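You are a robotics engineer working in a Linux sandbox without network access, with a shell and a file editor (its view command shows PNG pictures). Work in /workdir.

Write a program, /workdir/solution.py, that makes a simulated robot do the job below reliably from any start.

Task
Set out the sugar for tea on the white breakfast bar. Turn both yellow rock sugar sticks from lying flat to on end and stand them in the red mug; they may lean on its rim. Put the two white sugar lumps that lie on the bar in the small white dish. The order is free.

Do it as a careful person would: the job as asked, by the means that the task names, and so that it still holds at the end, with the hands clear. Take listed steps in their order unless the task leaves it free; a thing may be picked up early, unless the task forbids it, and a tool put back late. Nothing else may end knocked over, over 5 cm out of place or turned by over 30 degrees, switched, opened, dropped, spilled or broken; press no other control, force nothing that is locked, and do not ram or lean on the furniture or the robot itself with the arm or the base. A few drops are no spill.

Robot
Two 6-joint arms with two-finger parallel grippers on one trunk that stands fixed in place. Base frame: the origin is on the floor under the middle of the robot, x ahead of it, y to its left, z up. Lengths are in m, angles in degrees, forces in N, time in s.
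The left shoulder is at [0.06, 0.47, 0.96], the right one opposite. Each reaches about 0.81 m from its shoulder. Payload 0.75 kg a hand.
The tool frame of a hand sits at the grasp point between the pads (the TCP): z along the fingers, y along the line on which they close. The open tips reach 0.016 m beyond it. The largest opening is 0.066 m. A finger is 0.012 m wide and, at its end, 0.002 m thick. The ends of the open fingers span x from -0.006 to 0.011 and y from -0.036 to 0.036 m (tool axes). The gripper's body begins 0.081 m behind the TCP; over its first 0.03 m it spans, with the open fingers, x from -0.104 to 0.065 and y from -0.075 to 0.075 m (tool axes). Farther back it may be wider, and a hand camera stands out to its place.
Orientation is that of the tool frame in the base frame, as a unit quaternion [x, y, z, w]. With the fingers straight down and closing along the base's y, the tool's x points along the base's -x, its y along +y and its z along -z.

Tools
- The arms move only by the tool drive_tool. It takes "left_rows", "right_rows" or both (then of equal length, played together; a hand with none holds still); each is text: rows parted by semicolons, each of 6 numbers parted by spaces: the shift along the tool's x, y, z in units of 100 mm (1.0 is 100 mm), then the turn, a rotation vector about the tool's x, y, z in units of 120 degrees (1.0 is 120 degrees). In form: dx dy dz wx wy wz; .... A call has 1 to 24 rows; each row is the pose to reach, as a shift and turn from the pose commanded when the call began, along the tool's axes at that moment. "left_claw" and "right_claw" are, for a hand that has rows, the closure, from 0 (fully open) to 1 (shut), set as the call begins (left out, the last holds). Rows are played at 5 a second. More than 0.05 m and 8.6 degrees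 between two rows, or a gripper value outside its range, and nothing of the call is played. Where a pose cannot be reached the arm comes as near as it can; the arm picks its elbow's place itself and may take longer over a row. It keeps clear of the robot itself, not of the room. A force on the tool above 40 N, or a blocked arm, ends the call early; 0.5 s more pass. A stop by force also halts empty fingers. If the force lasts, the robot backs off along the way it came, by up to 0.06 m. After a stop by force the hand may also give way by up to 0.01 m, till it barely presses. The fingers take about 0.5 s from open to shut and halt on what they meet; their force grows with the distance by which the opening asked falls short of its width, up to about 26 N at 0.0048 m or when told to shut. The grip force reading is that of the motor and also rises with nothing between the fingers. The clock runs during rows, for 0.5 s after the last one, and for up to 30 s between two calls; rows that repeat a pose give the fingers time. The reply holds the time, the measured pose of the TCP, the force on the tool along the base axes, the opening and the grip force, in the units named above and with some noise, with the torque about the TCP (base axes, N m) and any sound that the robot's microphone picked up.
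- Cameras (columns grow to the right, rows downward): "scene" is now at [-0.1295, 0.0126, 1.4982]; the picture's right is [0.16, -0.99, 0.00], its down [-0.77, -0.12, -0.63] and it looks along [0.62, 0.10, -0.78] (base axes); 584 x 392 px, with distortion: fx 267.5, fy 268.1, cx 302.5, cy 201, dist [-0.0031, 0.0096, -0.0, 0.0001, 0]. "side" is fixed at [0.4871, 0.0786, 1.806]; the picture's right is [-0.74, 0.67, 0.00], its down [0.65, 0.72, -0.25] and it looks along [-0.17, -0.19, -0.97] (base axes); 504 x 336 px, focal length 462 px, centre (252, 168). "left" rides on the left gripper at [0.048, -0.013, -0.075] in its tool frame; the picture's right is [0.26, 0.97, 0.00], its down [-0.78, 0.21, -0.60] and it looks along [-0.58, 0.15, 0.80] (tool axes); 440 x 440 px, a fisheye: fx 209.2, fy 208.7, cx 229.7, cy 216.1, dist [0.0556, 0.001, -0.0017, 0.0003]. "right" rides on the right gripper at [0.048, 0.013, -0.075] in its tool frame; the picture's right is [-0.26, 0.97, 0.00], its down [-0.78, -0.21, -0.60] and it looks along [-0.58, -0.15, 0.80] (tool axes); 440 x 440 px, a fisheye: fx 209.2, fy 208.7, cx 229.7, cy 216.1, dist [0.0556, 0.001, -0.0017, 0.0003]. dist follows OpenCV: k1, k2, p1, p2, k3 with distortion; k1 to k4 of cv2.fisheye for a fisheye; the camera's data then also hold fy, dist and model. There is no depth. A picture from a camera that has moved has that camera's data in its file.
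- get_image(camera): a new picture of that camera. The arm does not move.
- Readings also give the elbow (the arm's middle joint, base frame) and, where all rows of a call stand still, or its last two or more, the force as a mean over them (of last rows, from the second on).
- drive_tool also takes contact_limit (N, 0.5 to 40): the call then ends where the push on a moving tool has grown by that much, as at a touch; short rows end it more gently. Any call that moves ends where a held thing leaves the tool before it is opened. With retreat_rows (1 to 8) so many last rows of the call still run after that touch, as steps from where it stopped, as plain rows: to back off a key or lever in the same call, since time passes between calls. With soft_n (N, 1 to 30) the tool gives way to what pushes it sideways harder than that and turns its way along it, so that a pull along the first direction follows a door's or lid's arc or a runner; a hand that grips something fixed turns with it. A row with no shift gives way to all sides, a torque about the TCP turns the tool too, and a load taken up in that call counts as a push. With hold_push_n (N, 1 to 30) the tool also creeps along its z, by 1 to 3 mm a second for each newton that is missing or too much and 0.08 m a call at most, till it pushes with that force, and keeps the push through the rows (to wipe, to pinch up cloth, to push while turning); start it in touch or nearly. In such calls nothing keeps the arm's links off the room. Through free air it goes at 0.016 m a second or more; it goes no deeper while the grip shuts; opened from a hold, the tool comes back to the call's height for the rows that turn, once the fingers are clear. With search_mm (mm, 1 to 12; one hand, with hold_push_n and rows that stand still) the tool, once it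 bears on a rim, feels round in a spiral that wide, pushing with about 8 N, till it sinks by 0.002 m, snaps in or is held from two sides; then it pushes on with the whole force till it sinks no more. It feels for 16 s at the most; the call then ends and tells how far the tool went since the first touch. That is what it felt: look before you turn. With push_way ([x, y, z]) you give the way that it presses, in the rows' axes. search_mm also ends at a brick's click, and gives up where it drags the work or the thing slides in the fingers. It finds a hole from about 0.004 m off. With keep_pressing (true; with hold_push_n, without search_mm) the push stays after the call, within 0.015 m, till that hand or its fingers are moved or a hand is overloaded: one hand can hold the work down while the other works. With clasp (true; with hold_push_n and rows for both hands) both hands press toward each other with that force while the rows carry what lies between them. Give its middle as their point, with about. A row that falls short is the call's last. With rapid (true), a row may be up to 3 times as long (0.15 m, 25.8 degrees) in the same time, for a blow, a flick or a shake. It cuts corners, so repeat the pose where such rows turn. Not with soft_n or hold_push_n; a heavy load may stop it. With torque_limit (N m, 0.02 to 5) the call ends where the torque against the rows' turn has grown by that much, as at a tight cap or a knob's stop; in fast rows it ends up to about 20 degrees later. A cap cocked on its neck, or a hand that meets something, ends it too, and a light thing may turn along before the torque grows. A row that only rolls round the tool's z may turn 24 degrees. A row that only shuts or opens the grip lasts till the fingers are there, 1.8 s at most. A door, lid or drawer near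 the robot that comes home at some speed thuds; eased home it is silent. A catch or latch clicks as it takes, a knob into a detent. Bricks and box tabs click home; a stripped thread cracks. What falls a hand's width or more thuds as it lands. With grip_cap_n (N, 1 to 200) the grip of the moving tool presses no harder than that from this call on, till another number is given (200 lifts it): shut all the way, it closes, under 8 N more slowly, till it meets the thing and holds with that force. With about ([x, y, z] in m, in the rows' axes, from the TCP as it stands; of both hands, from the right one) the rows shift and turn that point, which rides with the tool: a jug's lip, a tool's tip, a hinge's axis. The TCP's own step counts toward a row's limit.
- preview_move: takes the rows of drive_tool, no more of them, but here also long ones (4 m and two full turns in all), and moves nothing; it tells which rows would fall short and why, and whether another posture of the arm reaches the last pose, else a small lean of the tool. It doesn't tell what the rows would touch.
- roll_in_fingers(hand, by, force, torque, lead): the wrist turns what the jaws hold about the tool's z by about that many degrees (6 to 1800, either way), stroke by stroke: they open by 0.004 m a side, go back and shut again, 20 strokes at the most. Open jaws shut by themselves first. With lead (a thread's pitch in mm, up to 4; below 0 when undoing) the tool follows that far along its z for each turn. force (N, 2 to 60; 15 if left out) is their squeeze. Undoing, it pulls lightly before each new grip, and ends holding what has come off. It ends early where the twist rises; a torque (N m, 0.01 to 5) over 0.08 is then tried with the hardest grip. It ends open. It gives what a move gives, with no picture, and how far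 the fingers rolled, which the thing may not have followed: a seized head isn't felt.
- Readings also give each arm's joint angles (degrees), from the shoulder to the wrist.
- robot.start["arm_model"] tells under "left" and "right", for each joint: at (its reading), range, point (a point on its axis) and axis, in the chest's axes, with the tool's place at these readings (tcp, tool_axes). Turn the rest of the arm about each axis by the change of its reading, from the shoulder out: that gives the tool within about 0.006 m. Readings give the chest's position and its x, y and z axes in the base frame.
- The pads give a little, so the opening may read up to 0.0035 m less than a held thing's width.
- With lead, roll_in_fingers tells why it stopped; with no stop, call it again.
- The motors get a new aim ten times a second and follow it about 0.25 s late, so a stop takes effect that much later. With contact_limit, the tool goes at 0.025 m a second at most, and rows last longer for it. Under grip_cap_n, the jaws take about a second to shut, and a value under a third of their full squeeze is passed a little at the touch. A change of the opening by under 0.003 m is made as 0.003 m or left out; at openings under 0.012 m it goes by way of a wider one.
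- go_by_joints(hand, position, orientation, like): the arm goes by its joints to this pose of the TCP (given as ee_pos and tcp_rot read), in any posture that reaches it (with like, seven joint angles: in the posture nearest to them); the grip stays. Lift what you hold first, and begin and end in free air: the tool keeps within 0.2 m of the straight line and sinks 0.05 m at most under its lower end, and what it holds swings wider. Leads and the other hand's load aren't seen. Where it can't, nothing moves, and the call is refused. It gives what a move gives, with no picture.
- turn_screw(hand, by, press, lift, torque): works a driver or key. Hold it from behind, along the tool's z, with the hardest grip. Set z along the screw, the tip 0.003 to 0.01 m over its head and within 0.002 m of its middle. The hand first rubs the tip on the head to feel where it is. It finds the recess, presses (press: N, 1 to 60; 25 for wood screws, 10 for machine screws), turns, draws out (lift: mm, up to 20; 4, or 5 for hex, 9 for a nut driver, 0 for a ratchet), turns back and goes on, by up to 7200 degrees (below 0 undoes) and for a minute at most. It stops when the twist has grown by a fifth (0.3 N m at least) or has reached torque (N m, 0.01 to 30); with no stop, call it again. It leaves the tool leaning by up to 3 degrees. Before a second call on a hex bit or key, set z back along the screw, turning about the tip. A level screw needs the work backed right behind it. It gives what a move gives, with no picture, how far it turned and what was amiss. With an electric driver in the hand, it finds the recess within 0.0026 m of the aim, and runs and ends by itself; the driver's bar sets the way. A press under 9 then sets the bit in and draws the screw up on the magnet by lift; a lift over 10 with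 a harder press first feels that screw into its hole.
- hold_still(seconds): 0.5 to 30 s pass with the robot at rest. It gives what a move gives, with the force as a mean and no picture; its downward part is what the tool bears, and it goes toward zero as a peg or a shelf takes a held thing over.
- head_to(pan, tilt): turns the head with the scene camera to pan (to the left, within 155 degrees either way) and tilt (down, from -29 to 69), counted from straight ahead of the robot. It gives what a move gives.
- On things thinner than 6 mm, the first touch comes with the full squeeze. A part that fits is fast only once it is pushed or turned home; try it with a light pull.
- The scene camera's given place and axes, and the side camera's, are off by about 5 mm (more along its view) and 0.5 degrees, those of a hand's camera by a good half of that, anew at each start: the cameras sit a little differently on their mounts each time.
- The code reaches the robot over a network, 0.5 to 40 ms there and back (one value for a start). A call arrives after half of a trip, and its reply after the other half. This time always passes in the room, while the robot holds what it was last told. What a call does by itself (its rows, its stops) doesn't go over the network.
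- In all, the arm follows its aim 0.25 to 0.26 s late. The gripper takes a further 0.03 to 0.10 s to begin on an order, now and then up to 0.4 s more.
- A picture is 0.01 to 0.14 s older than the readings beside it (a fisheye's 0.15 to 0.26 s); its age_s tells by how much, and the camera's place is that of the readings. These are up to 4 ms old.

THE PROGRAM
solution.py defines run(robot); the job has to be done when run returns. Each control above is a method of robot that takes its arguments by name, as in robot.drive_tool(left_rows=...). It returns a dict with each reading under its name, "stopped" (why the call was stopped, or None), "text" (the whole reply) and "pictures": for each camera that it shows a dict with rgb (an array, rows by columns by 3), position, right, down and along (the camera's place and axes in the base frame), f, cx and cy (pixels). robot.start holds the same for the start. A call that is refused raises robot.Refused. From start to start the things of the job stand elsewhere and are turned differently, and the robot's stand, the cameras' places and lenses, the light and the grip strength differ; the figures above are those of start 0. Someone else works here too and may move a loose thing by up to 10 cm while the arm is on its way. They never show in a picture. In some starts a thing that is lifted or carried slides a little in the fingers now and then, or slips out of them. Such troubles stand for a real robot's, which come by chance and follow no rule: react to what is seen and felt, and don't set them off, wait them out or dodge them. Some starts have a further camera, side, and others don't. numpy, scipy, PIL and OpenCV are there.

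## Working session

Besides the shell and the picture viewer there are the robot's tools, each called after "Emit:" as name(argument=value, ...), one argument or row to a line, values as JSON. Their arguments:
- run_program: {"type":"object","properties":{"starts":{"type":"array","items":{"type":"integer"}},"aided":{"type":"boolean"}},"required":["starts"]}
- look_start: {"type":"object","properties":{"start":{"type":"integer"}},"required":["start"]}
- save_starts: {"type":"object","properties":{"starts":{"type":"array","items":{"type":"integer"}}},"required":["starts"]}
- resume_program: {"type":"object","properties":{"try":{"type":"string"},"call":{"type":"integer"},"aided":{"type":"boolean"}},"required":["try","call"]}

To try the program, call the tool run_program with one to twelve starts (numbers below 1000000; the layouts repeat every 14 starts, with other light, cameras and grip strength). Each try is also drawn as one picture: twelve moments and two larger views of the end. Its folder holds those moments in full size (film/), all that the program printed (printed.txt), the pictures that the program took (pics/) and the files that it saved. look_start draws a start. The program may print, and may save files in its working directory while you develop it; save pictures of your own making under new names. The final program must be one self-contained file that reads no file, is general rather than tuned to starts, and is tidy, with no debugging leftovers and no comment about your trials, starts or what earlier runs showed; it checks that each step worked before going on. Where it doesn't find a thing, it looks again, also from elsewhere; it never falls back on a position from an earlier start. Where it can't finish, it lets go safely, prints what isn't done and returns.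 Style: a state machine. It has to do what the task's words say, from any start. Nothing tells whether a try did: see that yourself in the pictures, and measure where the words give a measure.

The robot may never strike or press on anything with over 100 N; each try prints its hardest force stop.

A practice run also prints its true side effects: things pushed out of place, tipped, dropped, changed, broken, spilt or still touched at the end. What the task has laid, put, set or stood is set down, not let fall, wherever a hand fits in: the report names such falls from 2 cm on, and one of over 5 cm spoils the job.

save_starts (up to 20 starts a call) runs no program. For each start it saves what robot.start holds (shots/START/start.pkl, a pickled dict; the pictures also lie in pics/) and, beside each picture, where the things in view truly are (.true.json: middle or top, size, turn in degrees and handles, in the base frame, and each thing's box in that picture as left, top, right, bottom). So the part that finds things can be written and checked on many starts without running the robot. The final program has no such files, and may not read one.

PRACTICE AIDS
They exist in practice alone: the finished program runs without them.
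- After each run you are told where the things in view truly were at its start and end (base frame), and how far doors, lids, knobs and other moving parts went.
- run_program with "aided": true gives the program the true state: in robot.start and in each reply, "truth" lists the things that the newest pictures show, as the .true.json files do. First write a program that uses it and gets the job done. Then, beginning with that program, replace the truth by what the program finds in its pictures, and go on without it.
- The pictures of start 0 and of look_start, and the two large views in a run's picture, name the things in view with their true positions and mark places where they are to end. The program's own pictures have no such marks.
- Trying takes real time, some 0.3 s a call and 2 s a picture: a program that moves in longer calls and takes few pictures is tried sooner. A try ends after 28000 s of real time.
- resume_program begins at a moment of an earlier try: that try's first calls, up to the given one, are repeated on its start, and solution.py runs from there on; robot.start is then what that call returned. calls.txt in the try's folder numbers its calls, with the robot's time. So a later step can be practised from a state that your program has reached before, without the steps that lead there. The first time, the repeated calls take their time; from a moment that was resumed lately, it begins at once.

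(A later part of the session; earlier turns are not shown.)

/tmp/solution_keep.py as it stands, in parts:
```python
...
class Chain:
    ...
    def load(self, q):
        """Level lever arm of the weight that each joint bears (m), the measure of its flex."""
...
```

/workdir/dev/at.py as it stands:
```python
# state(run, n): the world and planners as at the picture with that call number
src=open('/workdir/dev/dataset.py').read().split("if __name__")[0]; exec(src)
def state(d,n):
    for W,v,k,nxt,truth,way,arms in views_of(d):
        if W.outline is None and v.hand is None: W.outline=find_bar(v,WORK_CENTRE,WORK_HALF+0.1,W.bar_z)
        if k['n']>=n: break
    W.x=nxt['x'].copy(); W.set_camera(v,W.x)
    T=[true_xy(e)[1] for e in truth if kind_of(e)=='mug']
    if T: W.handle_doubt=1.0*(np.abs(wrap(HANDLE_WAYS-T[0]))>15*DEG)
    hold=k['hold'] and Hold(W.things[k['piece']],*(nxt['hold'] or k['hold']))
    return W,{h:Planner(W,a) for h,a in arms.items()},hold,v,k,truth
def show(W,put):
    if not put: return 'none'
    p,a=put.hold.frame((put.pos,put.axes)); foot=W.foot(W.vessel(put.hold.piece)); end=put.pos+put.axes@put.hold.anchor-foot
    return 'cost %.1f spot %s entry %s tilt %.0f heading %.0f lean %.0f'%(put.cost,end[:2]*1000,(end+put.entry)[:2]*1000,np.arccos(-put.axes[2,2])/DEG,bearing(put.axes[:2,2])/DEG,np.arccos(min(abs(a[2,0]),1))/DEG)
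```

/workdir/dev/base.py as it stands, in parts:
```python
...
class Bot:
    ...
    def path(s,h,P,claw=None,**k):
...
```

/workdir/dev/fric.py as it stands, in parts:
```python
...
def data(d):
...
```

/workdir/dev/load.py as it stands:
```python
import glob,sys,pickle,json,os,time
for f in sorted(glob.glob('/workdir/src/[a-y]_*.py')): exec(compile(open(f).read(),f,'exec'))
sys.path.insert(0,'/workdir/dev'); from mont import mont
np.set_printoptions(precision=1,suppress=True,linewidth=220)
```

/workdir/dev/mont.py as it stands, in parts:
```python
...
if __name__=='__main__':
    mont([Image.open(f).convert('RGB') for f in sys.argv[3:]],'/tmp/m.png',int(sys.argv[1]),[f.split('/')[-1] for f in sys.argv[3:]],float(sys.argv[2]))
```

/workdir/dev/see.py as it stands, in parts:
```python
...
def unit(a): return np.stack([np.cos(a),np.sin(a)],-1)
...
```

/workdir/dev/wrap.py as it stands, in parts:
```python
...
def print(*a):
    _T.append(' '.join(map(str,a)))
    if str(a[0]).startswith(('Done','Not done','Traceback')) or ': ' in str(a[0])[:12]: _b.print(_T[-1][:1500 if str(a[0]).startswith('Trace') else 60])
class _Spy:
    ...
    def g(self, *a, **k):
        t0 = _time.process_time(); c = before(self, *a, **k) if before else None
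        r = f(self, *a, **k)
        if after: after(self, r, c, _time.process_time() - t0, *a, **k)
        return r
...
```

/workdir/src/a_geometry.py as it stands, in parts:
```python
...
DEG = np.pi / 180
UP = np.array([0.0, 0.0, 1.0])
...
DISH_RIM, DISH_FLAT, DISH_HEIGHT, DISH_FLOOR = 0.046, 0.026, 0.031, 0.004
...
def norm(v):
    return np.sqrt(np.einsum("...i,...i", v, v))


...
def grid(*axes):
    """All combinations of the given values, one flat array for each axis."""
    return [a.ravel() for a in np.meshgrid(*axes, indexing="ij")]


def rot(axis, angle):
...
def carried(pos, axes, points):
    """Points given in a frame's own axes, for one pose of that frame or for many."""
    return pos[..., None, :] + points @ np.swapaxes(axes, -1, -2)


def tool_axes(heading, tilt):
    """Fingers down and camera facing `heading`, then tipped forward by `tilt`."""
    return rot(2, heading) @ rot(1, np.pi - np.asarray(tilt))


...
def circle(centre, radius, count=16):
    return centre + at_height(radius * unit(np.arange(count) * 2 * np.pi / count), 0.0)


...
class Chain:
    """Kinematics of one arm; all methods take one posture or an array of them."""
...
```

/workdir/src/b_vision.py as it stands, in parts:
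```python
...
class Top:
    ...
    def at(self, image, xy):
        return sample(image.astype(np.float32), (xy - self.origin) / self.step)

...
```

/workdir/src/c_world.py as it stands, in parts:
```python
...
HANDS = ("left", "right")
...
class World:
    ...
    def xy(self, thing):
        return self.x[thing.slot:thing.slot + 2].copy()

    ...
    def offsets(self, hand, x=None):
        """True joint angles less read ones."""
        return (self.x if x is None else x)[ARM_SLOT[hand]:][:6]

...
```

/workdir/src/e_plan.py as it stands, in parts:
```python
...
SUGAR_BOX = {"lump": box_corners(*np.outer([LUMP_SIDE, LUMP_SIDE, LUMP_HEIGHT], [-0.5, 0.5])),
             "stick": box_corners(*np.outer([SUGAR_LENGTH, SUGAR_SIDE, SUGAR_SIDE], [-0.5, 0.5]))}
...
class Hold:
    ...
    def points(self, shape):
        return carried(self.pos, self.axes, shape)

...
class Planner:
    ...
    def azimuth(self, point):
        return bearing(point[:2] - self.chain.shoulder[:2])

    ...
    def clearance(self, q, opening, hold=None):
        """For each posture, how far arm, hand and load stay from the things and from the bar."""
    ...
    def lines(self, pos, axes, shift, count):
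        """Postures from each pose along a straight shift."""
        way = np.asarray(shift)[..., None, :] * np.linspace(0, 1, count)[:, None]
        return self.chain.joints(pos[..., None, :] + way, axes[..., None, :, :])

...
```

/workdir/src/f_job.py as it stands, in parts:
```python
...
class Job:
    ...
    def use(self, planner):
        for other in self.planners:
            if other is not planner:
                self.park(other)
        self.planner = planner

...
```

View /workdir/runs/022_start421/film.png

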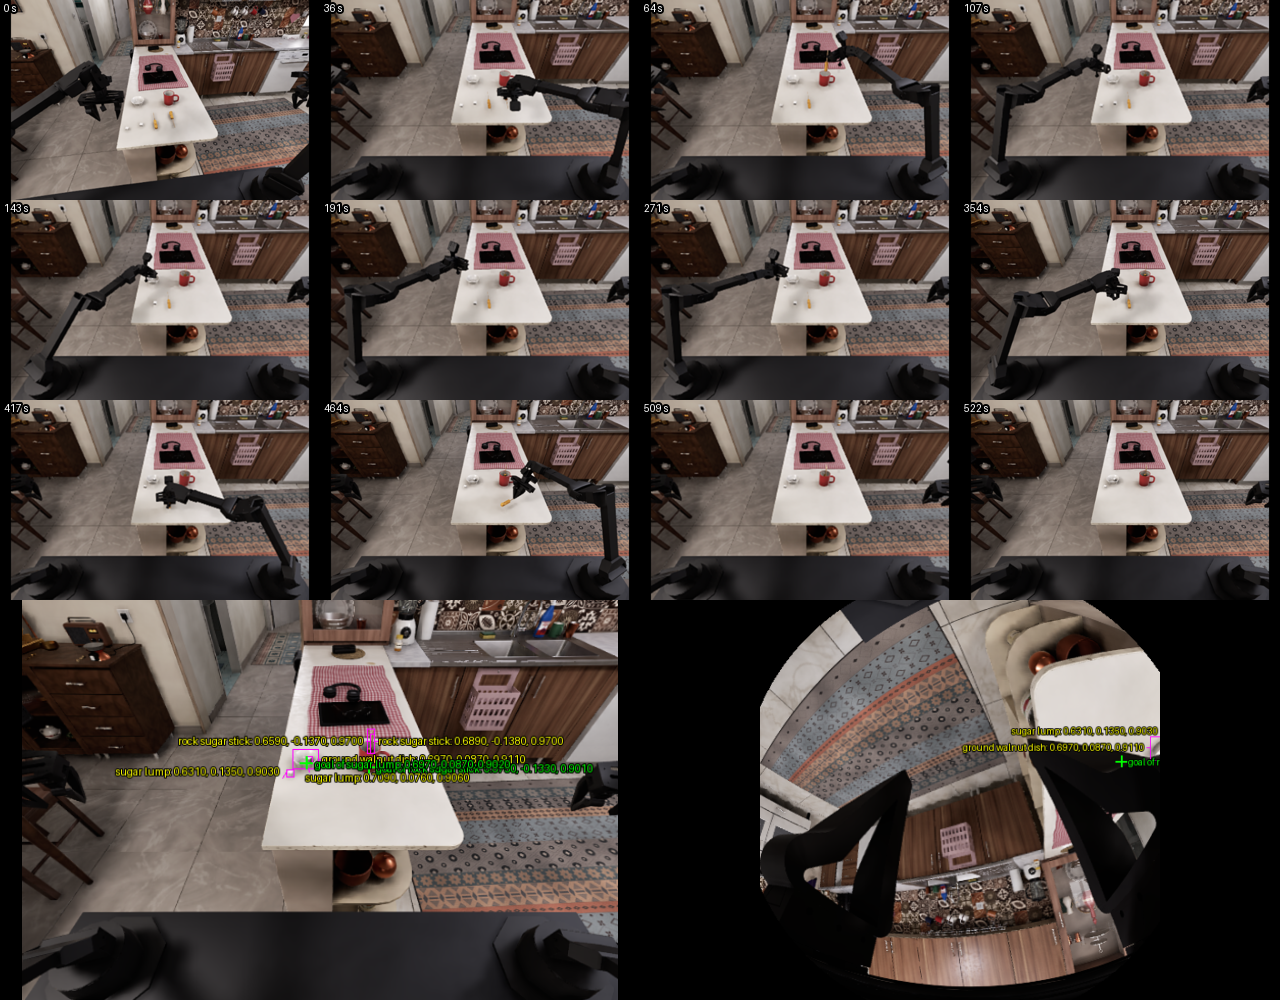

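```bash
cd /workdir; export OMP_NUM_THREADS=1; python3 dev/steps.py runs/022_start421 63 130 | cut -c1-220; cat dev/force.py dev/fric.py | head -80
```

```text
63 t126.5 tip [455.6 137.6 900.4] row [-0.2 -0.2  1.4] F [-4.3, 4.9, -0.6] open 38.0 q [ 44.3  24.1  86.4 -14.2  53.8  38.4] {'lump2': 6.9}
65 t129.1 tip [453.1 139.4 898.9] row [0. 0. 0.] F [-7.6, 7.5, 0.5] open 18.4 q [ 44.4  24.1  86.2 -14.1  54.3  38.2] {'lump2': -1.4}
66 t130.8 tip [453.  138.4 936. ] row [ 1.2  1.2 56.9] F [-1.4, 0.8, -11.5] open 18.4 q [ 44.5  22.1  81.9 -13.2  60.6  36.8] {}
69 t135.3 tip [655.2 124.3 995.6] row [156.1 -56.8 112.1] F [-25.1, 13.6, -4.9] open 18.4 q [29.9 40.8 48.1  0.8 46.6 -3.5] {}
72 t141.3 tip [705.2  77.9 951.1] row [ 51.4 -50.8 -34. ] F [-32.4, 21.1, -4.9] open 18.4 q [31.3 56.4 32.8 -0.4 35.8 -1.1] {}
73 t142.9 tip [707.9  75.3 951.2] row [ 2.6 -1.8 -0.7] F [-31.7, 19.2, -3.5] open 18.4 q [31.3 58.3 29.3 -0.5 37.3 -1.1] {}
76 t145.5 tip [705.9  74.6 938.4] row [-1.3  1.  16.6] F [-25.0, 15.7, -6.0] open 18.4 q [31.3 58.2 31.4 -0.  35.9 -1.7] {}
77 t146.2 tip [705.4  75.  931. ] row go_by_joints F [-5.4, 3.2, 2.5] open 18.4 q [31.3 58.6 31.9  0.1 35.7 -1.8] {}
78 t148.2 tip [704.9  75.9 935.5] row [ 1.4  1.5 10.5] F [-33.3, 20.4, -3.8] open 18.4 q [31.3 59.1 29.5 -0.1 38.4 -1.7] {}
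79 t149.7 tip [705.   76.2 963.4] row [-46.1  11.  184.1] F [-13.2, 7.8, 0.6] open 18.4 q [31.3 57.  29.4 -0.2 38.7 -1.7] {}
80 t150.4 tip [704.5  76.3 956. ] row go_by_joints F [-0.4, 0.4, 4.5] open 18.4 q [31.3 57.5 29.4 -0.2 38.8 -1.8] {}
81 t151.7 tip [703.7  77.6 977.4] row [-30.9  24.1 120.1] F [8.2, -6.5, 5.6] open 18.4 q [31.3 54.9 31.3 -0.5 37.7 -1.8] {}
82 t152.5 tip [703.9  77.4 970.8] row go_by_joints F [2.1, -1.2, 4.3] open 18.4 q [31.3 55.6 31.  -0.4 37.9 -1.8] {}
83 t153.8 tip [703.9  78.1 990. ] row [-28.4  22.5  84.6] F [9.1, -5.9, 7.6] open 18.4 q [31.3 54.  31.4 -0.5 37.5 -2. ] {}
84 t154.5 tip [703.4  78.4 981.2] row go_by_joints F [-9.5, 7.2, 0.0] open 18.4 q [31.3 54.2 32.2 -0.7 37.2 -1.7] {}
85 t155.8 tip [703.1  79.8 994.8] row [-33.2  25.1  73.7] F [9.8, -5.8, 6.4] open 18.4 q [31.3 52.9 32.8 -1.  36.9 -1.9] {}
86 t156.6 tip [702.8  79.8 985.2] row go_by_joints F [-12.3, 7.1, 0.2] open 18.4 q [31.3 53.5 32.9 -1.1 37.1 -1.8] {}
87 t160.2 tip [ 671.3   98.6 1192.5] row [-39.7  28.7  34.5] F [-21.6, 14.1, -14.0] open 18.4 q [31.3 37.2 33.5 -0.9 37.  -2.1] {}
88 t160.9 tip [ 672.8   97.6 1184.5] row go_by_joints F [-13.2, 8.0, -6.2] open 18.4 q [31.2 37.7 33.4 -0.7 37.3 -2.3] {}
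89 t162.2 tip [ 668.8  100.2 1196.2] row [-35.1  25.1 -50.8] F [-6.5, 3.7, 0.1] open 18.4 q [31.3 36.4 34.2 -1.  37.  -2.2] {}
90 t162.9 tip [ 670.4   99.4 1190.4] row go_by_joints F [-0.7, 1.1, 3.8] open 18.4 q [31.3 36.9 34.  -1.  37.3 -2.3] {}
91 t164.3 tip [ 662.9  104.8 1216.6] row [-68.9 -20.5 -56.2] F [6.1, -3.8, 9.4] open 18.4 q [31.2 34.4 34.7 -1.  36.7 -2.5] {}
92 t165.1 tip [ 665.   103.5 1206.9] row go_by_joints F [9.1, -3.7, 10.1] open 18.4 q [31.3 35.1 34.7 -1.5 37.1 -2. ] {}
93 t167.7 tip [ 660.9  106.8 1218.7] row [-70.8  -1.2 -83.6] F [6.5, -5.2, 10.5] open 18.4 q [31.3 33.5 36.  -1.7 36.3 -2.1] {}
94 t168.4 tip [ 662.6  105.7 1210.9] row go_by_joints F [-13.7, 8.8, -7.2] open 18.4 q [31.2 34.1 36.  -1.5 36.7 -2.3] {}
95 t171.2 tip [ 658.   108.8 1223.6] row [ -75.7   -2.6 -101.3] F [-2.6, 1.8, 3.6] open 18.4 q [31.3 32.4 37.2 -1.8 35.8 -2.1] {}
96 t172.0 tip [ 658.8  108.2 1217.7] row go_by_joints F [-8.0, 5.3, -2.3] open 18.4 q [31.3 32.6 37.7 -1.8 35.7 -2.1] {}
97 t173.9 tip [ 660.3  107.5 1196.4] row [-7.8  4.9  9.7] F [30.5, -18.3, 13.1] open 18.4 q [31.3 31.5 43.2 -1.9 32.2 -2. ] {}
98 t175.4 tip [ 658.9  107.9 1189.5] row [-1.1  0.2 -7.6] F [28.9, -17.1, 13.1] open 18.4 q [31.3 30.1 47.5 -1.9 28.6 -2.2] {}
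99 t176.9 tip [ 658.3  108.5 1178.7] row [ -0.3  -0.2 -11. ] F [28.3, -16.6, 11.3] open 18.4 q [31.2 29.2 51.1 -1.8 25.9 -2.4] {}
100 t178.7 tip [ 660.1  108.9 1166.2] row [  0.1  -0.6 -12.1] F [27.4, -15.4, 9.9] open 18.4 q [31.2 29.1 53.7 -2.6 23.4 -1.1] {}
101 t180.4 tip [ 659.9  109.2 1155.4] row [ -1.   -0.9 -12.2] F [27.5, -15.3, 8.7] open 18.4 q [31.3 28.7 56.5 -3.8 20.9  0.2] {}
102 t182.1 tip [ 659.2  107.5 1142.7] row [ -1.1  -1.3 -13.3] F [23.2, -13.2, 5.5] open 18.4 q [31.4 28.5 59.2 -3.6 18.3 -0.3] {}
103 t183.8 tip [ 658.3  107.6 1128.2] row [ -0.3   0.4 -13.3] F [23.8, -15.7, 5.9] open 18.4 q [31.4 28.3 62.3 -3.7 15.4 -0.2] {}
104 t185.5 tip [ 658.   107.6 1117.6] row [  1.6  -1.  -19.7] F [16.9, -9.6, 3.5] open 18.4 q [31.4 28.3 64.6 -5.3 12.8  1.7] {}
105 t187.2 tip [ 656.4  107.2 1105.7] row [  3.3  -2.6 -32.1] F [-3.9, 0.5, 1.4] open 18.4 q [31.3 28.3 67.  -2.8 10.5 -0.8] {}
106 t189.0 tip [ 658.   107.8 1093.5] row [  1.1  -0.1 -13.9] F [2.4, -4.0, 7.6] open 18.4 q [31.3 28.8 68.2 -3.6  8.9 -1.1] {}
107 t190.7 tip [ 659.6  108.7 1077.5] row [ -0.1  -0.8 -14.2] F [4.7, -3.3, 7.8] open 18.4 q [ 31.3  29.6  69.9 -10.    6.6   6.3] {}
108 t192.4 tip [ 659.1  108.3 1066.5] row [ -0.6  -0.6 -12.2] F [2.6, -3.7, 6.5] open 18.4 q [ 31.3  30.   71.5 -15.1   4.6  11.4] {}
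109 t194.6 tip [ 658.3  107.  1051.5] row [ -0.3  -0.2 -13.2] F [2.3, -5.1, 4.4] open 18.4 q [ 31.4  30.7  73.  -21.9   2.7  18.2] {}
110 t199.9 tip [ 658.1  107.  1041.5] row [ 0.2  0.2 -9.3] F [-2.7, 0.6, 3.7] open 18.4 q [ 31.3  31.2  73.9 -36.6   1.4  32.8] {}
111 t202.4 tip [ 657.6  107.  1040.8] row [ 0.2  0.2 -1.4] F [-1.0, -4.1, 3.5] open 18.4 q [ 31.3  31.2  74.1 -40.1   1.3  36.3] {}
112 t207.8 tip [ 657.6  107.6 1035.2] row [-1.1 -0.7 -4.4] F [-4.7, 2.5, 3.5] open 18.4 q [ 31.3  31.5  74.4 -47.5   1.3  43.8] {}
113 t213.1 tip [ 656.9  107.3 1031.5] row [-1.6 -1.2 -3.5] F [-1.4, -0.7, 3.2] open 18.4 q [ 31.2  31.6  74.8 -51.5   0.7  47.9] {}
114 t218.5 tip [ 655.7  105.1 1030.3] row [-0.4 -1.2  0.4] F [-2.2, -0.1, 3.1] open 18.4 q [ 31.3  31.7  74.9 -51.5   0.3  47.8] {}
115 t223.4 tip [ 656.2  105.  1025.5] row [ 1.   1.4 -8.7] F [-3.6, 0.9, 4.0] open 18.4 q [ 31.2  32.1  75.  -49.   -0.1  45.1] {}
116 t224.1 tip [ 656.1  104.9 1023.8] row [ -0.4   0.2 -12.8] F [-0.4, -4.8, 2.6] open 18.4 q [ 31.2  32.2  75.1 -47.2  -0.2  43.1] {}
117 t229.5 tip [ 651.8  103.7 1008.8] row [ -3.    0.3 -12.2] F [-6.7, 6.1, 5.3] open 18.4 q [ 31.5  32.6  76.2 -52.8   0.   48.8] {}
118 t234.2 tip [648.2 105.  993.2] row [ -0.1   1.8 -15.1] F [-10.2, 8.4, 8.0] open 18.4 q [ 31.4  33.   77.5 -65.7  -0.5  61.6] {}
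119 t240.8 tip [646.4 105.7 976.8] row [ -4.6  -0.1 -17.2] F [-4.6, 2.8, 5.2] open 18.4 q [  31.3   33.9   77.2 -139.2   -1.5  134.9] {}
120 t242.2 tip [647.4 105.6 974. ] row [ 2.6  1.  -1.6] F [-8.2, 3.3, 5.4] open 18.4 q [  31.4   34.3   77.2 -137.8   -0.9  133.9] {}
121 t243.0 tip [647.1 105.3 973.8] row [-11.6   0.  -17.3] F [-1.3, 1.7, 2.5] open 18.4 q [  31.4   34.3   77.2 -136.    -1.   132. ] {}
122 t248.3 tip [648.  106.2 973.2] row [ 1.1 -0.   1.3] F [-10.3, 4.0, 6.9] open 18.4 q [  31.3   34.4   77.2 -131.9   -0.9  127.9] {}
123 t253.6 tip [658.1 105.7 980.2] row [7.8 1.6 1.2] F [4.1, -3.4, 6.4] open 18.4 q [  31.4   35.7   78.3 -176.6    8.8  172.9] {}
124 t254.4 tip [658.1 105.7 979.1] row [0. 0. 0.] F [1.1, -1.9, 6.6] open 18.4 q [  31.4   35.8   78.3 -177.     8.8  173.3] {}
125 t256.1 tip [660.1 106.3 970.7] row [ 1.2 -0.2 -9.2] F [4.3, -4.6, 5.8] open 18.4 q [  31.5   36.9   78.8 -174.6   11.4  171.2] {}
126 t257.6 tip [660.1 106.5 970.8] row [ 0.4 -0.1  1.7] F [6.4, -4.0, 5.6] open 18.4 q [  31.4   37.    79.2 -175.6   12.6  171.8] {}
127 t260.2 tip [660.  106.4 970.5] row [0. 0. 0.] F [-2.1, 0.1, 0.0] open 32.4 q [  31.4   37.    79.2 -175.8   12.5  172. ] {}
128 t262.7 tip [ 658.2  104.7 1046.7] row [  4.9   5.2 239.7] F [-1.5, -1.5, -9.3] open 32.4 q [  31.4   31.2   73.8 -168.6    1.3  164.5] {}
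129 t263.7 tip [ 658.4  104.9 1042.9] row go_by_joints F [1.4, 1.5, 3.9] open 32.4 q [  31.4   31.4   74.1 -168.5    1.6  164.6] {}
130 t265.0 tip [ 655.1  105.2 1032.3] row [ 16.9   1.8 152.9] F [-4.4, 0.0, -9.0] open 32.4 q [  31.3   31.5   74.1 -167.5   -1.1  163.7] {}
src=open('/workdir/dev/fric.py').read().split("if __name__")[0]; exec(src)
D=[]
for d in sys.argv[1:]:
    log=pickle.load(open(d+'/log.pkl','rb')); start=log[0][2]
    ch={h:Chain(start['arm_model'][h],start['chest position']) for h in HANDS}
    for o in data(d):
        c=ch[o['h']]; q=o['read']; e=(o['Q'][-1]-q)/DEG
        if np.isnan(e).any(): continue
        F=np.array(o['F']); out=unit(c.sign*q[0]); el,wr,pos,ax=c.frames(q)
        D.append((q/DEG,e,np.array([F[:2]@out,F[2]]),(o['Q'][-1]-o['Q'][0])/DEG,d,o['n'],np.array([[(p-c.shoulder)[:2]@out,(p-c.shoulder)[2]] for p in (el,wr,pos)])))
print(len(D),c.crook/DEG,c.upper,c.fore,c.hand)
q=np.array([x[0] for x in D]); e=np.array([x[1] for x in D]); F=np.array([x[2] for x in D]); P=np.array([x[6] for x in D])
for lo,hi in [(15,25),(25,35),(35,42),(42,48),(48,55),(55,65),(65,80),(80,100)]:
    m=(q[:,2]>lo)&(q[:,2]<=hi)
    if m.sum()<8: print(lo,hi,m.sum()); continue
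    A=np.c_[e[m][:,[1,2,4]],np.ones(m.sum())]; s=np.linalg.lstsq(A,F[m],rcond=None)[0]
    print(lo,hi,m.sum(),'radial',s[:,0],'z',s[:,1],'rms',np.sqrt(((A@s-F[m])**2).mean(0)),'e1',np.percentile(e[m,1],[3,97]),'e2',np.percentile(e[m,2],[3,97]),'e4',np.percentile(e[m,4],[3,97]),'Fmax',norm(F[m]).max().round())
pickle.dump(D,open('/tmp/force.pkl','wb'))
exec(open('/workdir/dev/load.py').read())
def data(d):
    log=pickle.load(open(d+'/log.pkl','rb')); start=log[0][2]
    W=World({h:Chain(start['arm_model'][h],start['chest position']) for h in HANDS})
    class R: pass
    R.start=start
    arms={h:Arm(R,W,h) for h in HANDS}; n=0; out=[]; hold=False
    for name,k,r in log:
        if name=='note': hold=k['hold'] is not None; continue
        if name=='start': continue
        n+=1
        if name=='get_image': continue
        for h,a in arms.items():
            old=a.read; a.take(r)
            if name=='go_by_joints' and k['hand']==h: a.command=(np.array(k['position']),Rotation.from_quat(k['orientation']).as_matrix())
            if h+'_rows' in k:
                rows=np.array([x.split() for x in k[h+'_rows'].split(';')],float); pos,ax=a.command
                P=pos+rows[:,:3]@ax.T/10; A=ax@Rotation.from_rotvec(rows[:,3:]*120*DEG).as_matrix()
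                Q=a.model.joints(P,A,a.read); q0=a.model.joints(pos,ax,a.read); a.command=P[-1],A[-1]
                if r['stopped']: a.command=a.read_pose; continue
                Q=np.r_[[q0],Q]
                if len(rows)>=2 and np.abs(rows[-1]-rows[-2]).max()<1e-9: out.append(dict(n=n,h=h,Q=Q,old=old,read=a.read,lever=a.model.lever(a.read),F=r[h+'_contact_force']))
    return out
if __name__=='__main__':
  import matplotlib; matplotlib.use('Agg'); import matplotlib.pyplot as plt
```

```bash
cd /workdir; export OMP_NUM_THREADS=1; cat > /tmp/f.py <<'EOF'
src=open('/workdir/dev/fric.py').read().split("if __name__")[0]; exec(src)
import glob
ALL=[]
for d in sorted(glob.glob('runs/01[5-9]*')+glob.glob('runs/02*')):
    if not os.path.exists(d+'/log.pkl') or d.endswith('020_start307'): continue
    log=pickle.load(open(d+'/log.pkl','rb')); start=log[0][2]
    ch={h:Chain(start['arm_model'][h],start['chest position']) for h in HANDS}
    D=data(d); s=d[5:]+' '
    for h in HANDS:
        c=ch[h]; O=[o for o in D if o['h']==h and o['read'][2]<75*DEG]
        if not O: continue
        q=np.array([o['read'] for o in O]); F=norm(np.array([o['F'] for o in O])); lv=F*np.sin(q[:,2]-c.crook)
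        s+='| %s n%2d level %4.1f %4.1f minq %2.0f Fmax %2.0f '%(h[0],len(O),*np.percentile(lv,[80,100]),q[:,2].min()/DEG,F.max())
        for o in [o for o in D if o['h']==h]: ALL.append((d,h,o['n'],o['read'],o['Q'],o['F']))
    print(s,sum(1 for n,k,r in log if r and n!='start' and 'force on' in str(r.get('stopped'))))
print(c.crook/DEG,c.upper,c.fore,c.hand)
pickle.dump(ALL,open('/tmp/all.pkl','wb'))
EOF
python3 /tmp/f.py
```

```text
015_start0 | l n44 level 16.5 19.6 minq 49 Fmax 27 | r n34 level 17.5 18.9 minq 39 Fmax 32  0
015_start1 | l n57 level 18.0 21.1 minq 17 Fmax 37 | r n79 level 18.5 22.1 minq 44 Fmax 32  27
015_start2 | l n10 level 19.4 20.7 minq 46 Fmax 33 | r n71 level 17.1 19.5 minq 37 Fmax 35  0
015_start3 | l n38 level 16.3 19.6 minq 45 Fmax 28 | r n 5 level 18.5 19.1 minq 51 Fmax 26  0
015_start4 | l n 3 level 18.3 18.5 minq 46 Fmax 31 | r n39 level 16.7 18.6 minq 43 Fmax 29  0
015_start5 | r n30 level 18.3 22.0 minq 46 Fmax 31  0
015_start6 | l n18 level 14.7 22.4 minq 49 Fmax 30 | r n32 level 13.9 18.8 minq 41 Fmax 26  0
016_start1 | r n 2 level 17.9 18.9 minq 50 Fmax 30  0
016_start211 | l n 2 level 20.4 20.6 minq 59 Fmax 26  0
016_start212 | l n 5 level 20.1 21.1 minq 51 Fmax 33 | r n12 level 16.6 19.2 minq 49 Fmax 30  0
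016_start213 | l n 9 level 10.5 15.8 minq 44 Fmax 25  0
016_start219 | l n 9 level 11.3 17.1 minq 58 Fmax 23  0
016_start220 | l n 4 level 18.9 19.8 minq 50 Fmax 31 | r n20 level 16.8 17.9 minq 43 Fmax 28  0
016_start222 | l n 1 level 17.7 17.7 minq 64 Fmax 22  0
016_start4 | r n 1 level 16.7 16.7 minq 48 Fmax 28  0
017_start4 | r n41 level 15.9 19.1 minq 43 Fmax 30  0
018_start1 | l n33 level 18.3 21.7 minq 28 Fmax 39 | r n48 level 13.2 20.5 minq 44 Fmax 32  0
018_start211 | l n41 level 19.1 20.9 minq 27 Fmax 38 | r n63 level 18.1 23.0 minq 43 Fmax 32  0
018_start212 | l n11 level 20.2 21.0 minq 46 Fmax 32 | r n58 level 11.9 21.1 minq 38 Fmax 35  0
018_start213 | l n40 level 14.6 17.1 minq 44 Fmax 28 | r n 7 level 17.6 19.3 minq 53 Fmax 26  0
018_start219 | l n35 level 16.5 19.9 minq 54 Fmax 26 | r n86 level 18.5 25.4 minq 41 Fmax 32  3
018_start220 | l n 9 level 15.9 20.1 minq 47 Fmax 32 | r n47 level 15.7 18.5 minq 39 Fmax 30  0
018_start222 | l n54 level 11.9 19.8 minq 39 Fmax 27 | r n22 level  6.3 19.2 minq 46 Fmax 28  0
019_start219 | l n38 level 15.0 20.0 minq 52 Fmax 26 | r n63 level 14.6 19.9 minq 41 Fmax 31  0
020_start300 | r n61 level 12.9 19.1 minq 44 Fmax 28  0
020_start301 | l n29 level 17.4 19.4 minq 44 Fmax 30 | r n26 level 16.5 20.4 minq 45 Fmax 28  0
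020_start302 | r n31 level 16.3 19.1 minq 46 Fmax 29  0
020_start303 | l n33 level 15.6 19.9 minq 54 Fmax 26 | r n37 level 15.9 21.3 minq 36 Fmax 36  0
020_start304 | l n12 level 17.6 20.5 minq 47 Fmax 32 | r n50 level 15.6 19.5 minq 39 Fmax 32  0
020_start305 | l n31 level 16.9 19.8 minq 46 Fmax 28 | r n 9 level 19.0 20.0 minq 49 Fmax 30  0
020_start306 | l n29 level 15.1 17.6 minq 39 Fmax 31 | r n49 level 14.5 20.8 minq 35 Fmax 33  0
020_start308 | l n43 level 15.0 20.6 minq 49 Fmax 27 | r n15 level 15.1 19.7 minq 44 Fmax 28  0
020_start309 | l n32 level 17.6 21.2 minq 38 Fmax 36 | r n63 level 18.5 23.4 minq 45 Fmax 35  0
020_start310 | l n12 level 19.7 21.0 minq 46 Fmax 33 | r n60 level 17.4 22.3 minq 39 Fmax 35  0
020_start311 | l n37 level 14.8 17.1 minq 43 Fmax 27 | r n41 level 16.8 19.1 minq 50 Fmax 28  0
021_start307 | l n36 level 14.3 18.2 minq 45 Fmax 28 | r n12 level 16.7 18.6 minq 40 Fmax 26  0
022_start407 | l n32 level 18.1 21.5 minq 38 Fmax 34 | r n53 level 17.2 23.1 minq 44 Fmax 33  0
022_start408 | l n14 level 19.2 20.3 minq 44 Fmax 33 | r n94 level 18.0 21.4 minq 41 Fmax 36  0
022_start409 | l n38 level 15.8 18.9 minq 45 Fmax 28 | r n34 level 17.0 19.4 minq 37 Fmax 33  0
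022_start411 | r n30 level 16.7 20.3 minq 45 Fmax 29  0
022_start412 | l n 2 level 17.1 20.0 minq 56 Fmax 28 | r n38 level 14.6 17.7 minq 40 Fmax 30  0
022_start413 | l n29 level 16.0 18.7 minq 45 Fmax 29 | r n27 level 16.2 19.3 minq 38 Fmax 28  0
022_start414 | r n30 level 16.6 18.7 minq 46 Fmax 28  0
022_start415 | l n37 level 15.8 19.2 minq 47 Fmax 25 | r n41 level 13.7 20.8 minq 43 Fmax 31  0
022_start416 | l n13 level 19.9 20.8 minq 49 Fmax 33 | r n56 level 16.2 20.5 minq 37 Fmax 32  0
022_start417 | l n35 level 16.3 20.3 minq 41 Fmax 29 | r n11 level 19.1 20.4 minq 51 Fmax 32  0
022_start418 | l n59 level 16.2 20.0 minq 40 Fmax 33 | r n24 level 13.6 18.8 minq 43 Fmax 28  0
022_start421 | l n38 level 19.8 23.2 minq 27 Fmax 39 | r n56 level 17.9 22.1 minq 46 Fmax 31  10
11.22473718823892 0.30582089529657713 0.30003429803940745 0.19973955542155392
```

```bash
cd /workdir; export OMP_NUM_THREADS=1; cat > /tmp/g.py <<'EOF'
exec(open('/workdir/dev/load.py').read())
ALL=pickle.load(open('/tmp/all.pkl','rb'))
import matplotlib; matplotlib.use('Agg'); import matplotlib.pyplot as plt
q=np.array([a[3] for a in ALL])/DEG; sg=np.array([-1 if a[1]=='left' else 1 for a in ALL])
log=pickle.load(open('runs/022_start421/log.pkl','rb')); start=log[0][2]
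ch={h:Chain(start['arm_model'][h],start['chest position']) for h in HANDS}
F=np.array([a[5] for a in ALL]); Fr=np.array([np.array(a[5][:2])@unit(ch[a[1]].sign*a[3][0]) for a in ALL])
e=np.array([(a[4][-1]-a[3])/DEG for a in ALL]); is421=np.array(['421' in a[0] for a in ALL])
fig,ax=plt.subplots(1,2,figsize=(15,7))
s=ax[0].scatter(q[:,2],norm(F)*np.sign(Fr),c=e[:,1].clip(-2.5,1),cmap='coolwarm',s=8+40*is421); plt.colorbar(s); ax[0].set_xlim(15,80); ax[0].grid()
s=ax[1].scatter(q[:,2],norm(F)*np.sign(Fr),c=e[:,2].clip(-1,1),cmap='coolwarm',s=8+40*is421); plt.colorbar(s); ax[1].set_xlim(15,80); ax[1].grid()
plt.tight_layout(); plt.savefig('/tmp/m.png',dpi=80)
for lo,hi in [(15,26),(26,33),(33,40),(40,46),(46,52),(52,60),(60,75)]:
    m=(q[:,2]>lo)&(q[:,2]<=hi)&np.isfinite(e).all(1)
    A=np.c_[e[m][:,[1,2,4]],np.ones(m.sum())]; Y=np.c_[Fr,F[:,2]][m]; s=np.linalg.lstsq(A,Y,rcond=None)[0]
    print(lo,hi,m.sum(),'radial',s[:,0],'z',s[:,1],'rms',np.sqrt(((A@s-Y)**2).mean(0)),'e1',np.percentile(e[m,1],[3,97]),'e2',np.percentile(e[m,2],[3,97]),'e4',np.percentile(e[m,4],[3,97]),'Fmax',norm(F[m]).max().round())
EOF
python3 /tmp/g.py
```

```text
Traceback (most recent call last):
  File "/tmp/g.py", line 3, in <module>
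    import matplotlib; matplotlib.use('Agg'); import matplotlib.pyplot as plt
    ^^^^^^^^^^^^^^^^^
ModuleNotFoundError: No module named 'matplotlib'
```

View /tmp/m.png

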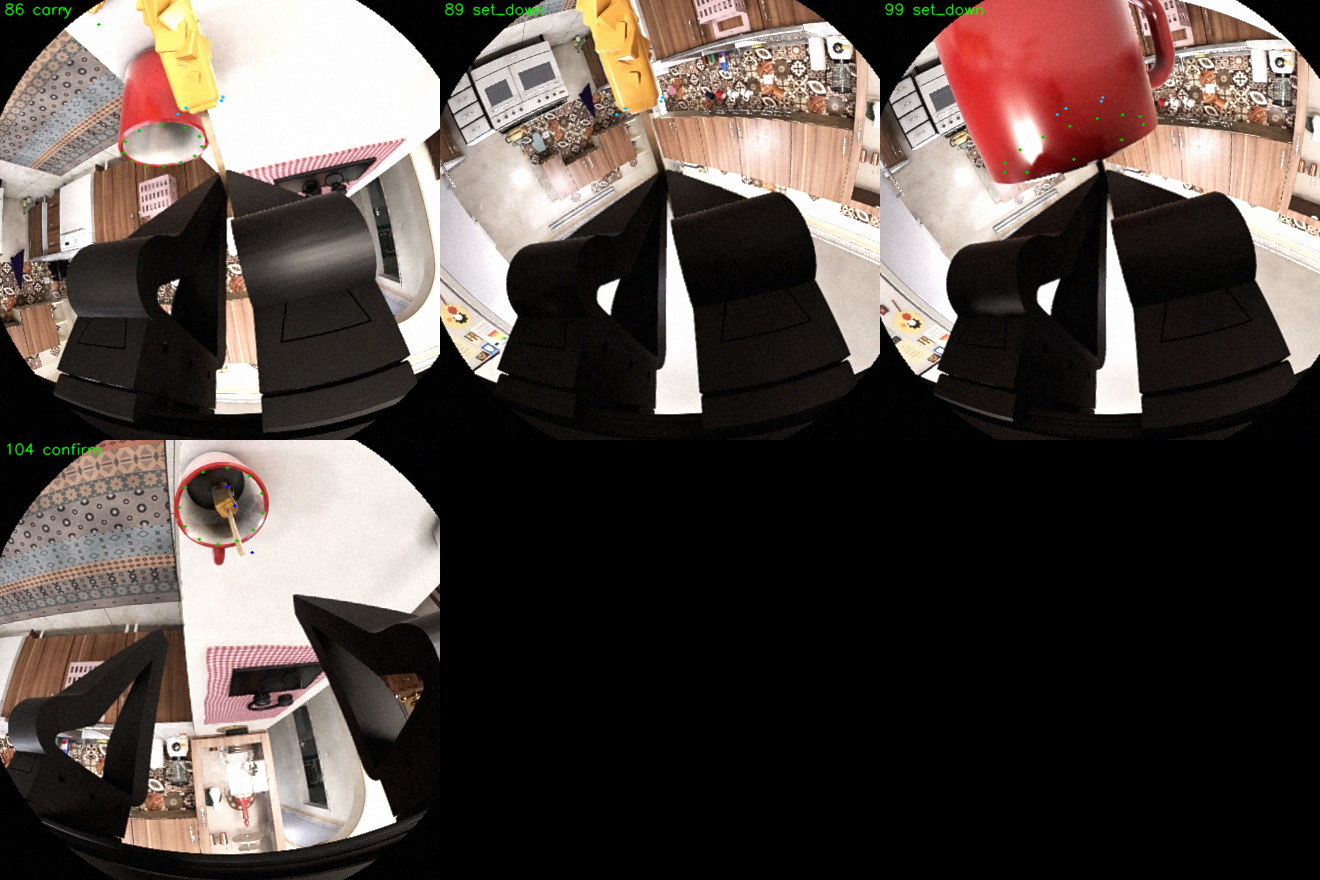

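```bash
cd /workdir; export OMP_NUM_THREADS=1; python3 - <<'EOF'
s=open('/tmp/g.py').read()
s=s.replace("import matplotlib; matplotlib.use('Agg'); import matplotlib.pyplot as plt\n","")
a=s.index("fig,ax"); b=s.index("for lo,hi")
s=s[:a]+'''im=np.full((640,1400,3),255,np.uint8)
for k,(c,lo,hi) in enumerate([(e[:,1],-2.5,1),(e[:,2],-1,1)]):
    X=lambda v:int(k*700+20+(v-15)*10); Y=lambda v:int(320-v*7)
    for v in range(20,81,10): cv2.line(im,(X(v),0),(X(v),640),(200,200,200)); cv2.putText(im,str(v),(X(v),630),0,.4,(0,0,0))
    for v in range(-40,41,10): cv2.line(im,(X(15),Y(v)),(X(80),Y(v)),(200,200,200)); cv2.putText(im,str(v),(X(15),Y(v)),0,.4,(0,0,0))
    for x,y,t,b in zip(q[:,2],norm(F)*np.sign(Fr),np.nan_to_num((c-lo)/(hi-lo)).clip(0,1),is421):
        if x<80: cv2.circle(im,(X(x),Y(y)),5 if b else 2,(int(255*(1-t)),0,int(255*t)),1 if b else -1)
cv2.imwrite('/tmp/m.png',im)
'''+s[b:]
open('/tmp/g.py','w').write(s)
EOF
python3 /tmp/g.py
```

```text
15 26 16 radial [-50.5 -33.9 -14.9 -68.2] z [-19.5 -15.3  -9.7 -24.2] rms [9.5 3.2] e1 [-0.8  2. ] e2 [-5.8 -0.2] e4 [-0.2  3. ] Fmax 29.0
26 33 13 radial [-24.4   6.5  -5.8 -35.9] z [-0.6 -1.1 -6.2 -4.3] rms [15.2  4. ] e1 [-1.6  0.1] e2 [-1.2  1.9] e4 [-1.5  0.5] Fmax 39.0
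33 40 47 radial [-6.6 16.6 22.4 -8. ] z [ 2.2  2.8  1.7 -0.4] rms [16.   5.2] e1 [-3.   0.1] e2 [-1.1  1.2] e4 [-1.2  0.4] Fmax 38.0
40 46 256 radial [ -9.   16.8  15.1 -10. ] z [ 0.8  5.1  1.  -1.9] rms [13.8  5.2] e1 [-2.6  0.6] e2 [-0.9  1.2] e4 [-1.1  0.3] Fmax 38.0
46 52 639 radial [-8.7 19.7 17.1 -6.7] z [ 0.5  7.9  3.3 -1.3] rms [12.1  5.2] e1 [-2.7  0.7] e2 [-0.9  1.2] e4 [-1.   0.4] Fmax 36.0
52 60 880 radial [-6.6 17.4 13.4 -3.4] z [1.4 7.9 4.3 1.4] rms [10.5  4.3] e1 [-2.3  0.8] e2 [-1.   1.1] e4 [-0.9  0.4] Fmax 33.0
60 75 910 radial [-7.5  5.7 -5.8 -3.3] z [ 1.5  4.3 -4.   0.8] rms [9.7 4.4] e1 [-2.4  0.9] e2 [-1.  1.] e4 [-0.9  0.5] Fmax 30.0
```

View /tmp/m.png

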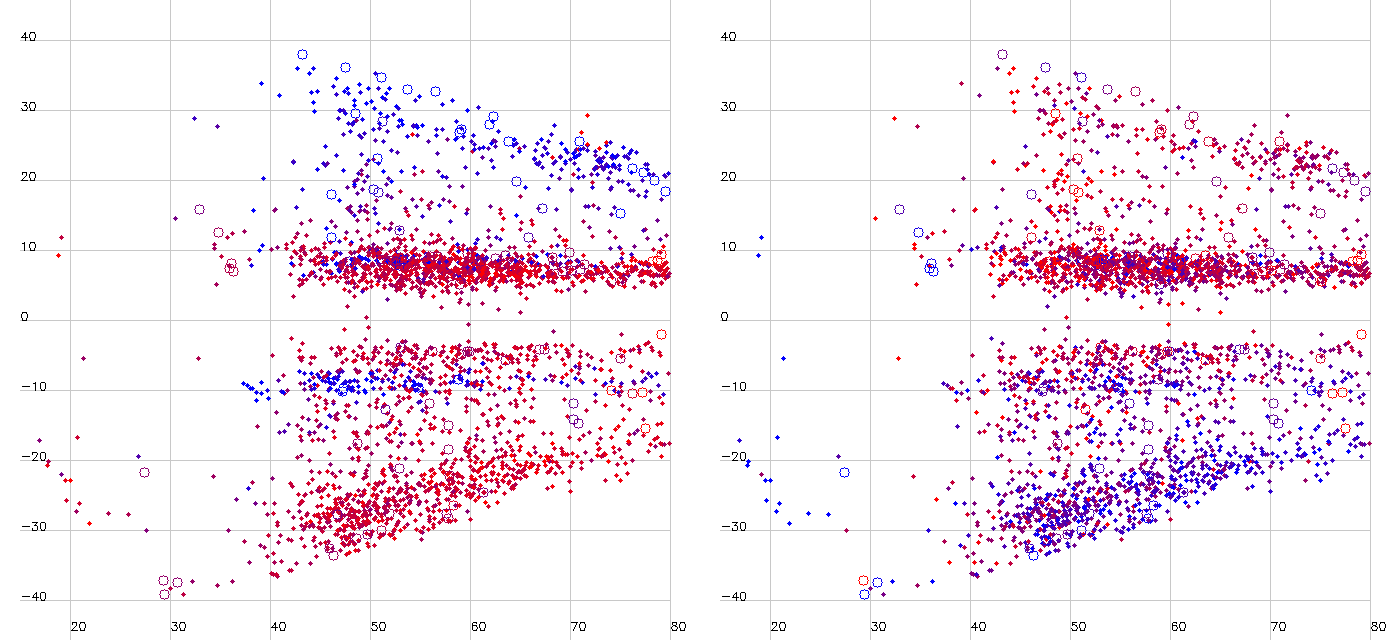

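```bash
cd /workdir; export OMP_NUM_THREADS=1; cat > /tmp/q.py <<'EOF'
exec(open('/workdir/dev/at.py').read())
W,P,hold,v,k,truth=state('runs/022_start421',70)
pl=P['left']; print(W.xy(W.dish), W.offsets('left')/DEG, W.x[6:9]*1000, hold.pos*1000, np.arccos(-hold.axes[2,2])/DEG)
foot=W.foot(W.dish); az=pl.azimuth(foot)
for tilt in (45,50,55,60,65,70):
  for drop in (0.003,0.007,0.011,0.016):
    s=''
    for sp in [(0.013,0),(0,0),(0,0.013),(-0.006,0.012),(-0.013,0),(-0.011,0.015),(-0.019,0)]:
        axes=tool_axes(az,tilt*DEG); spot=rot(2,az)@np.r_[sp,0]; pos=foot+spot-axes@hold.anchor
        pos[2]+=foot[2]+DISH_FLOOR+drop-carried(pos,axes,hold.points(SUGAR_BOX['lump']))[:,2].min()
        q=pl.lines(pos,axes,UP*(DISH_HEIGHT+0.008-drop),3); th,bar=pl.clearance(q,hold.width+0.008)
        s+=' | %2.0f-%2.0f g%3.0f b%3.0f'%(*((q[[-1,0],2]-W.offsets('left')[2])/DEG),th.min()*1000,bar.min()*1000)
    print(tilt,drop,s)
EOF
python3 /tmp/q.py
```

```text
[0.7 0.1] [ 0.1  0.2  0.1  0.6 -0.8  1.5] [-2.7  2.7  1.7] [ 3.8  0.  13.1] 20.00000000000001
45 0.003  | nan-nan g 40 bnan | nan-nan g 40 bnan | nan-nan g 40 bnan | nan-25 g -4 bnan | 24-33 g -3 b 13 | 20-31 g -8 b 13 | 32-38 g -6 b 13
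45 0.007  | nan-nan g 40 bnan | nan-nan g 40 bnan | nan-nan g 40 bnan | nan-24 g -2 bnan | 24-33 g  0 b 17 | 20-30 g -4 b 17 | 32-38 g -3 b 17
45 0.011  | nan-nan g 40 bnan | nan-nan g 40 bnan | nan-nan g 40 bnan | nan-22 g  1 bnan | 24-32 g  3 b 21 | 20-29 g -0 b 21 | 32-37 g  0 b 21
45 0.016  | nan-nan g 40 bnan | nan-nan g 40 bnan | nan-nan g 40 bnan | nan-20 g  5 bnan | 24-31 g  7 b 26 | 20-28 g  3 b 26 | 32-36 g  5 b 26
50 0.003  | nan-15 g  2 bnan | 28-35 g -1 b 13 | 28-35 g -5 b 13 | 34-40 g -6 b 13 | 40-45 g -5 b 13 | 38-43 g -8 b 13 | 44-49 g -7 b 13
50 0.007  | nan-nan g 40 bnan | 28-35 g  2 b 17 | 28-34 g -1 b 17 | 34-39 g -3 b 17 | 40-44 g -1 b 17 | 38-43 g -5 b 17 | 44-48 g -5 b 17
50 0.011  | nan-nan g 40 bnan | 28-34 g  5 b 21 | 28-34 g  1 b 21 | 34-39 g -0 b 21 | 40-44 g  1 b 21 | 38-43 g -2 b 21 | 44-48 g -1 b 21
50 0.016  | nan-nan g 40 bnan | 28-33 g 10 b 26 | 28-33 g  5 b 26 | 34-38 g  4 b 26 | 40-43 g  5 b 26 | 38-42 g  3 b 26 | 44-47 g  4 b 26
55 0.003  | 30-36 g -1 b 11 | 41-45 g -3 b 11 | 41-45 g -7 b 11 | 45-49 g -7 b 11 | 49-53 g -6 b 11 | 48-52 g -7 b 11 | 53-56 g -9 b 11
55 0.007  | 30-35 g  2 b 15 | 41-45 g -0 b 15 | 41-45 g -3 b 15 | 45-49 g -5 b 15 | 49-52 g -3 b 15 | 48-51 g -6 b 15 | 53-56 g -7 b 15
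55 0.011  | 30-35 g  6 b 19 | 41-45 g  3 b 19 | 41-44 g -0 b 19 | 45-48 g -2 b 19 | 49-52 g -0 b 19 | 48-51 g -3 b 19 | 53-55 g -3 b 19
55 0.016  | 30-34 g 11 b 24 | 41-44 g  7 b 24 | 41-44 g  4 b 24 | 45-48 g  3 b 24 | 49-52 g  4 b 24 | 48-51 g  2 b 24 | 53-55 g  2 b 24
60 0.003  | 41-45 g -5 b  2 | 50-52 g -5 b  2 | 49-52 g -9 b  2 | 53-55 g -8 b  2 | 56-59 g -7 b  2 | 55-58 g -8 b  2 | 59-62 g -8 b  2
60 0.007  | 41-44 g -1 b  6 | 50-52 g -3 b  6 | 49-52 g -5 b  6 | 53-55 g -6 b  6 | 56-59 g -4 b  6 | 55-58 g -7 b  6 | 59-61 g -8 b  6
60 0.011  | 41-44 g  2 b 10 | 50-52 g  0 b 10 | 49-52 g -1 b 10 | 53-55 g -3 b 10 | 56-58 g -1 b 10 | 55-57 g -4 b 10 | 59-61 g -4 b 10
60 0.016  | 41-44 g  7 b 15 | 50-51 g  5 b 15 | 49-51 g  2 b 15 | 53-55 g  1 b 15 | 56-58 g  2 b 15 | 55-57 g  1 b 15 | 59-61 g  1 b 15
65 0.003  | 49-51 g -9 b -8 | 56-58 g -7 b -8 | 56-58 g -9 b -8 | 58-60 g -9 b -8 | 62-63 g -7 b -8 | 61-63 g-11 b -8 | 64-66 g -7 b -8
65 0.007  | 49-51 g -5 b -4 | 56-57 g -5 b -4 | 56-57 g -7 b -4 | 58-60 g -7 b -4 | 62-63 g -5 b -4 | 61-62 g -8 b -4 | 64-66 g -9 b -4
65 0.011  | 49-51 g -1 b  0 | 56-57 g -2 b  0 | 56-57 g -4 b  0 | 58-60 g -5 b  0 | 62-63 g -3 b  0 | 61-62 g -5 b  0 | 64-66 g -6 b  0
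65 0.016  | 49-50 g  3 b  5 | 56-57 g  2 b  5 | 56-57 g  1 b  5 | 58-60 g -1 b  5 | 62-63 g  1 b  5 | 61-62 g -1 b  5 | 64-65 g -1 b  5
70 0.003  | 54-55 g-13 b-17 | 60-62 g -9 b-17 | 60-61 g-12 b-17 | 63-64 g -9 b-17 | 66-67 g -8 b-17 | 65-66 g-11 b-17 | 68-69 g -5 b-17
70 0.007  | 54-55 g -9 b-13 | 60-61 g -7 b-13 | 60-61 g -9 b-13 | 63-64 g -8 b-13 | 66-67 g -6 b-13 | 65-66 g-11 b-13 | 68-69 g -7 b-13
70 0.011  | 54-55 g -6 b -9 | 60-61 g -5 b -9 | 60-61 g -6 b -9 | 63-64 g -6 b -9 | 66-67 g -4 b -9 | 65-66 g -7 b -9 | 68-69 g -8 b -9
70 0.016  | 54-55 g -1 b -4 | 60-61 g -1 b -4 | 60-61 g -1 b -4 | 63-64 g -2 b -4 | 66-67 g -1 b -4 | 65-66 g -2 b -4 | 68-69 g -3 b -4
```

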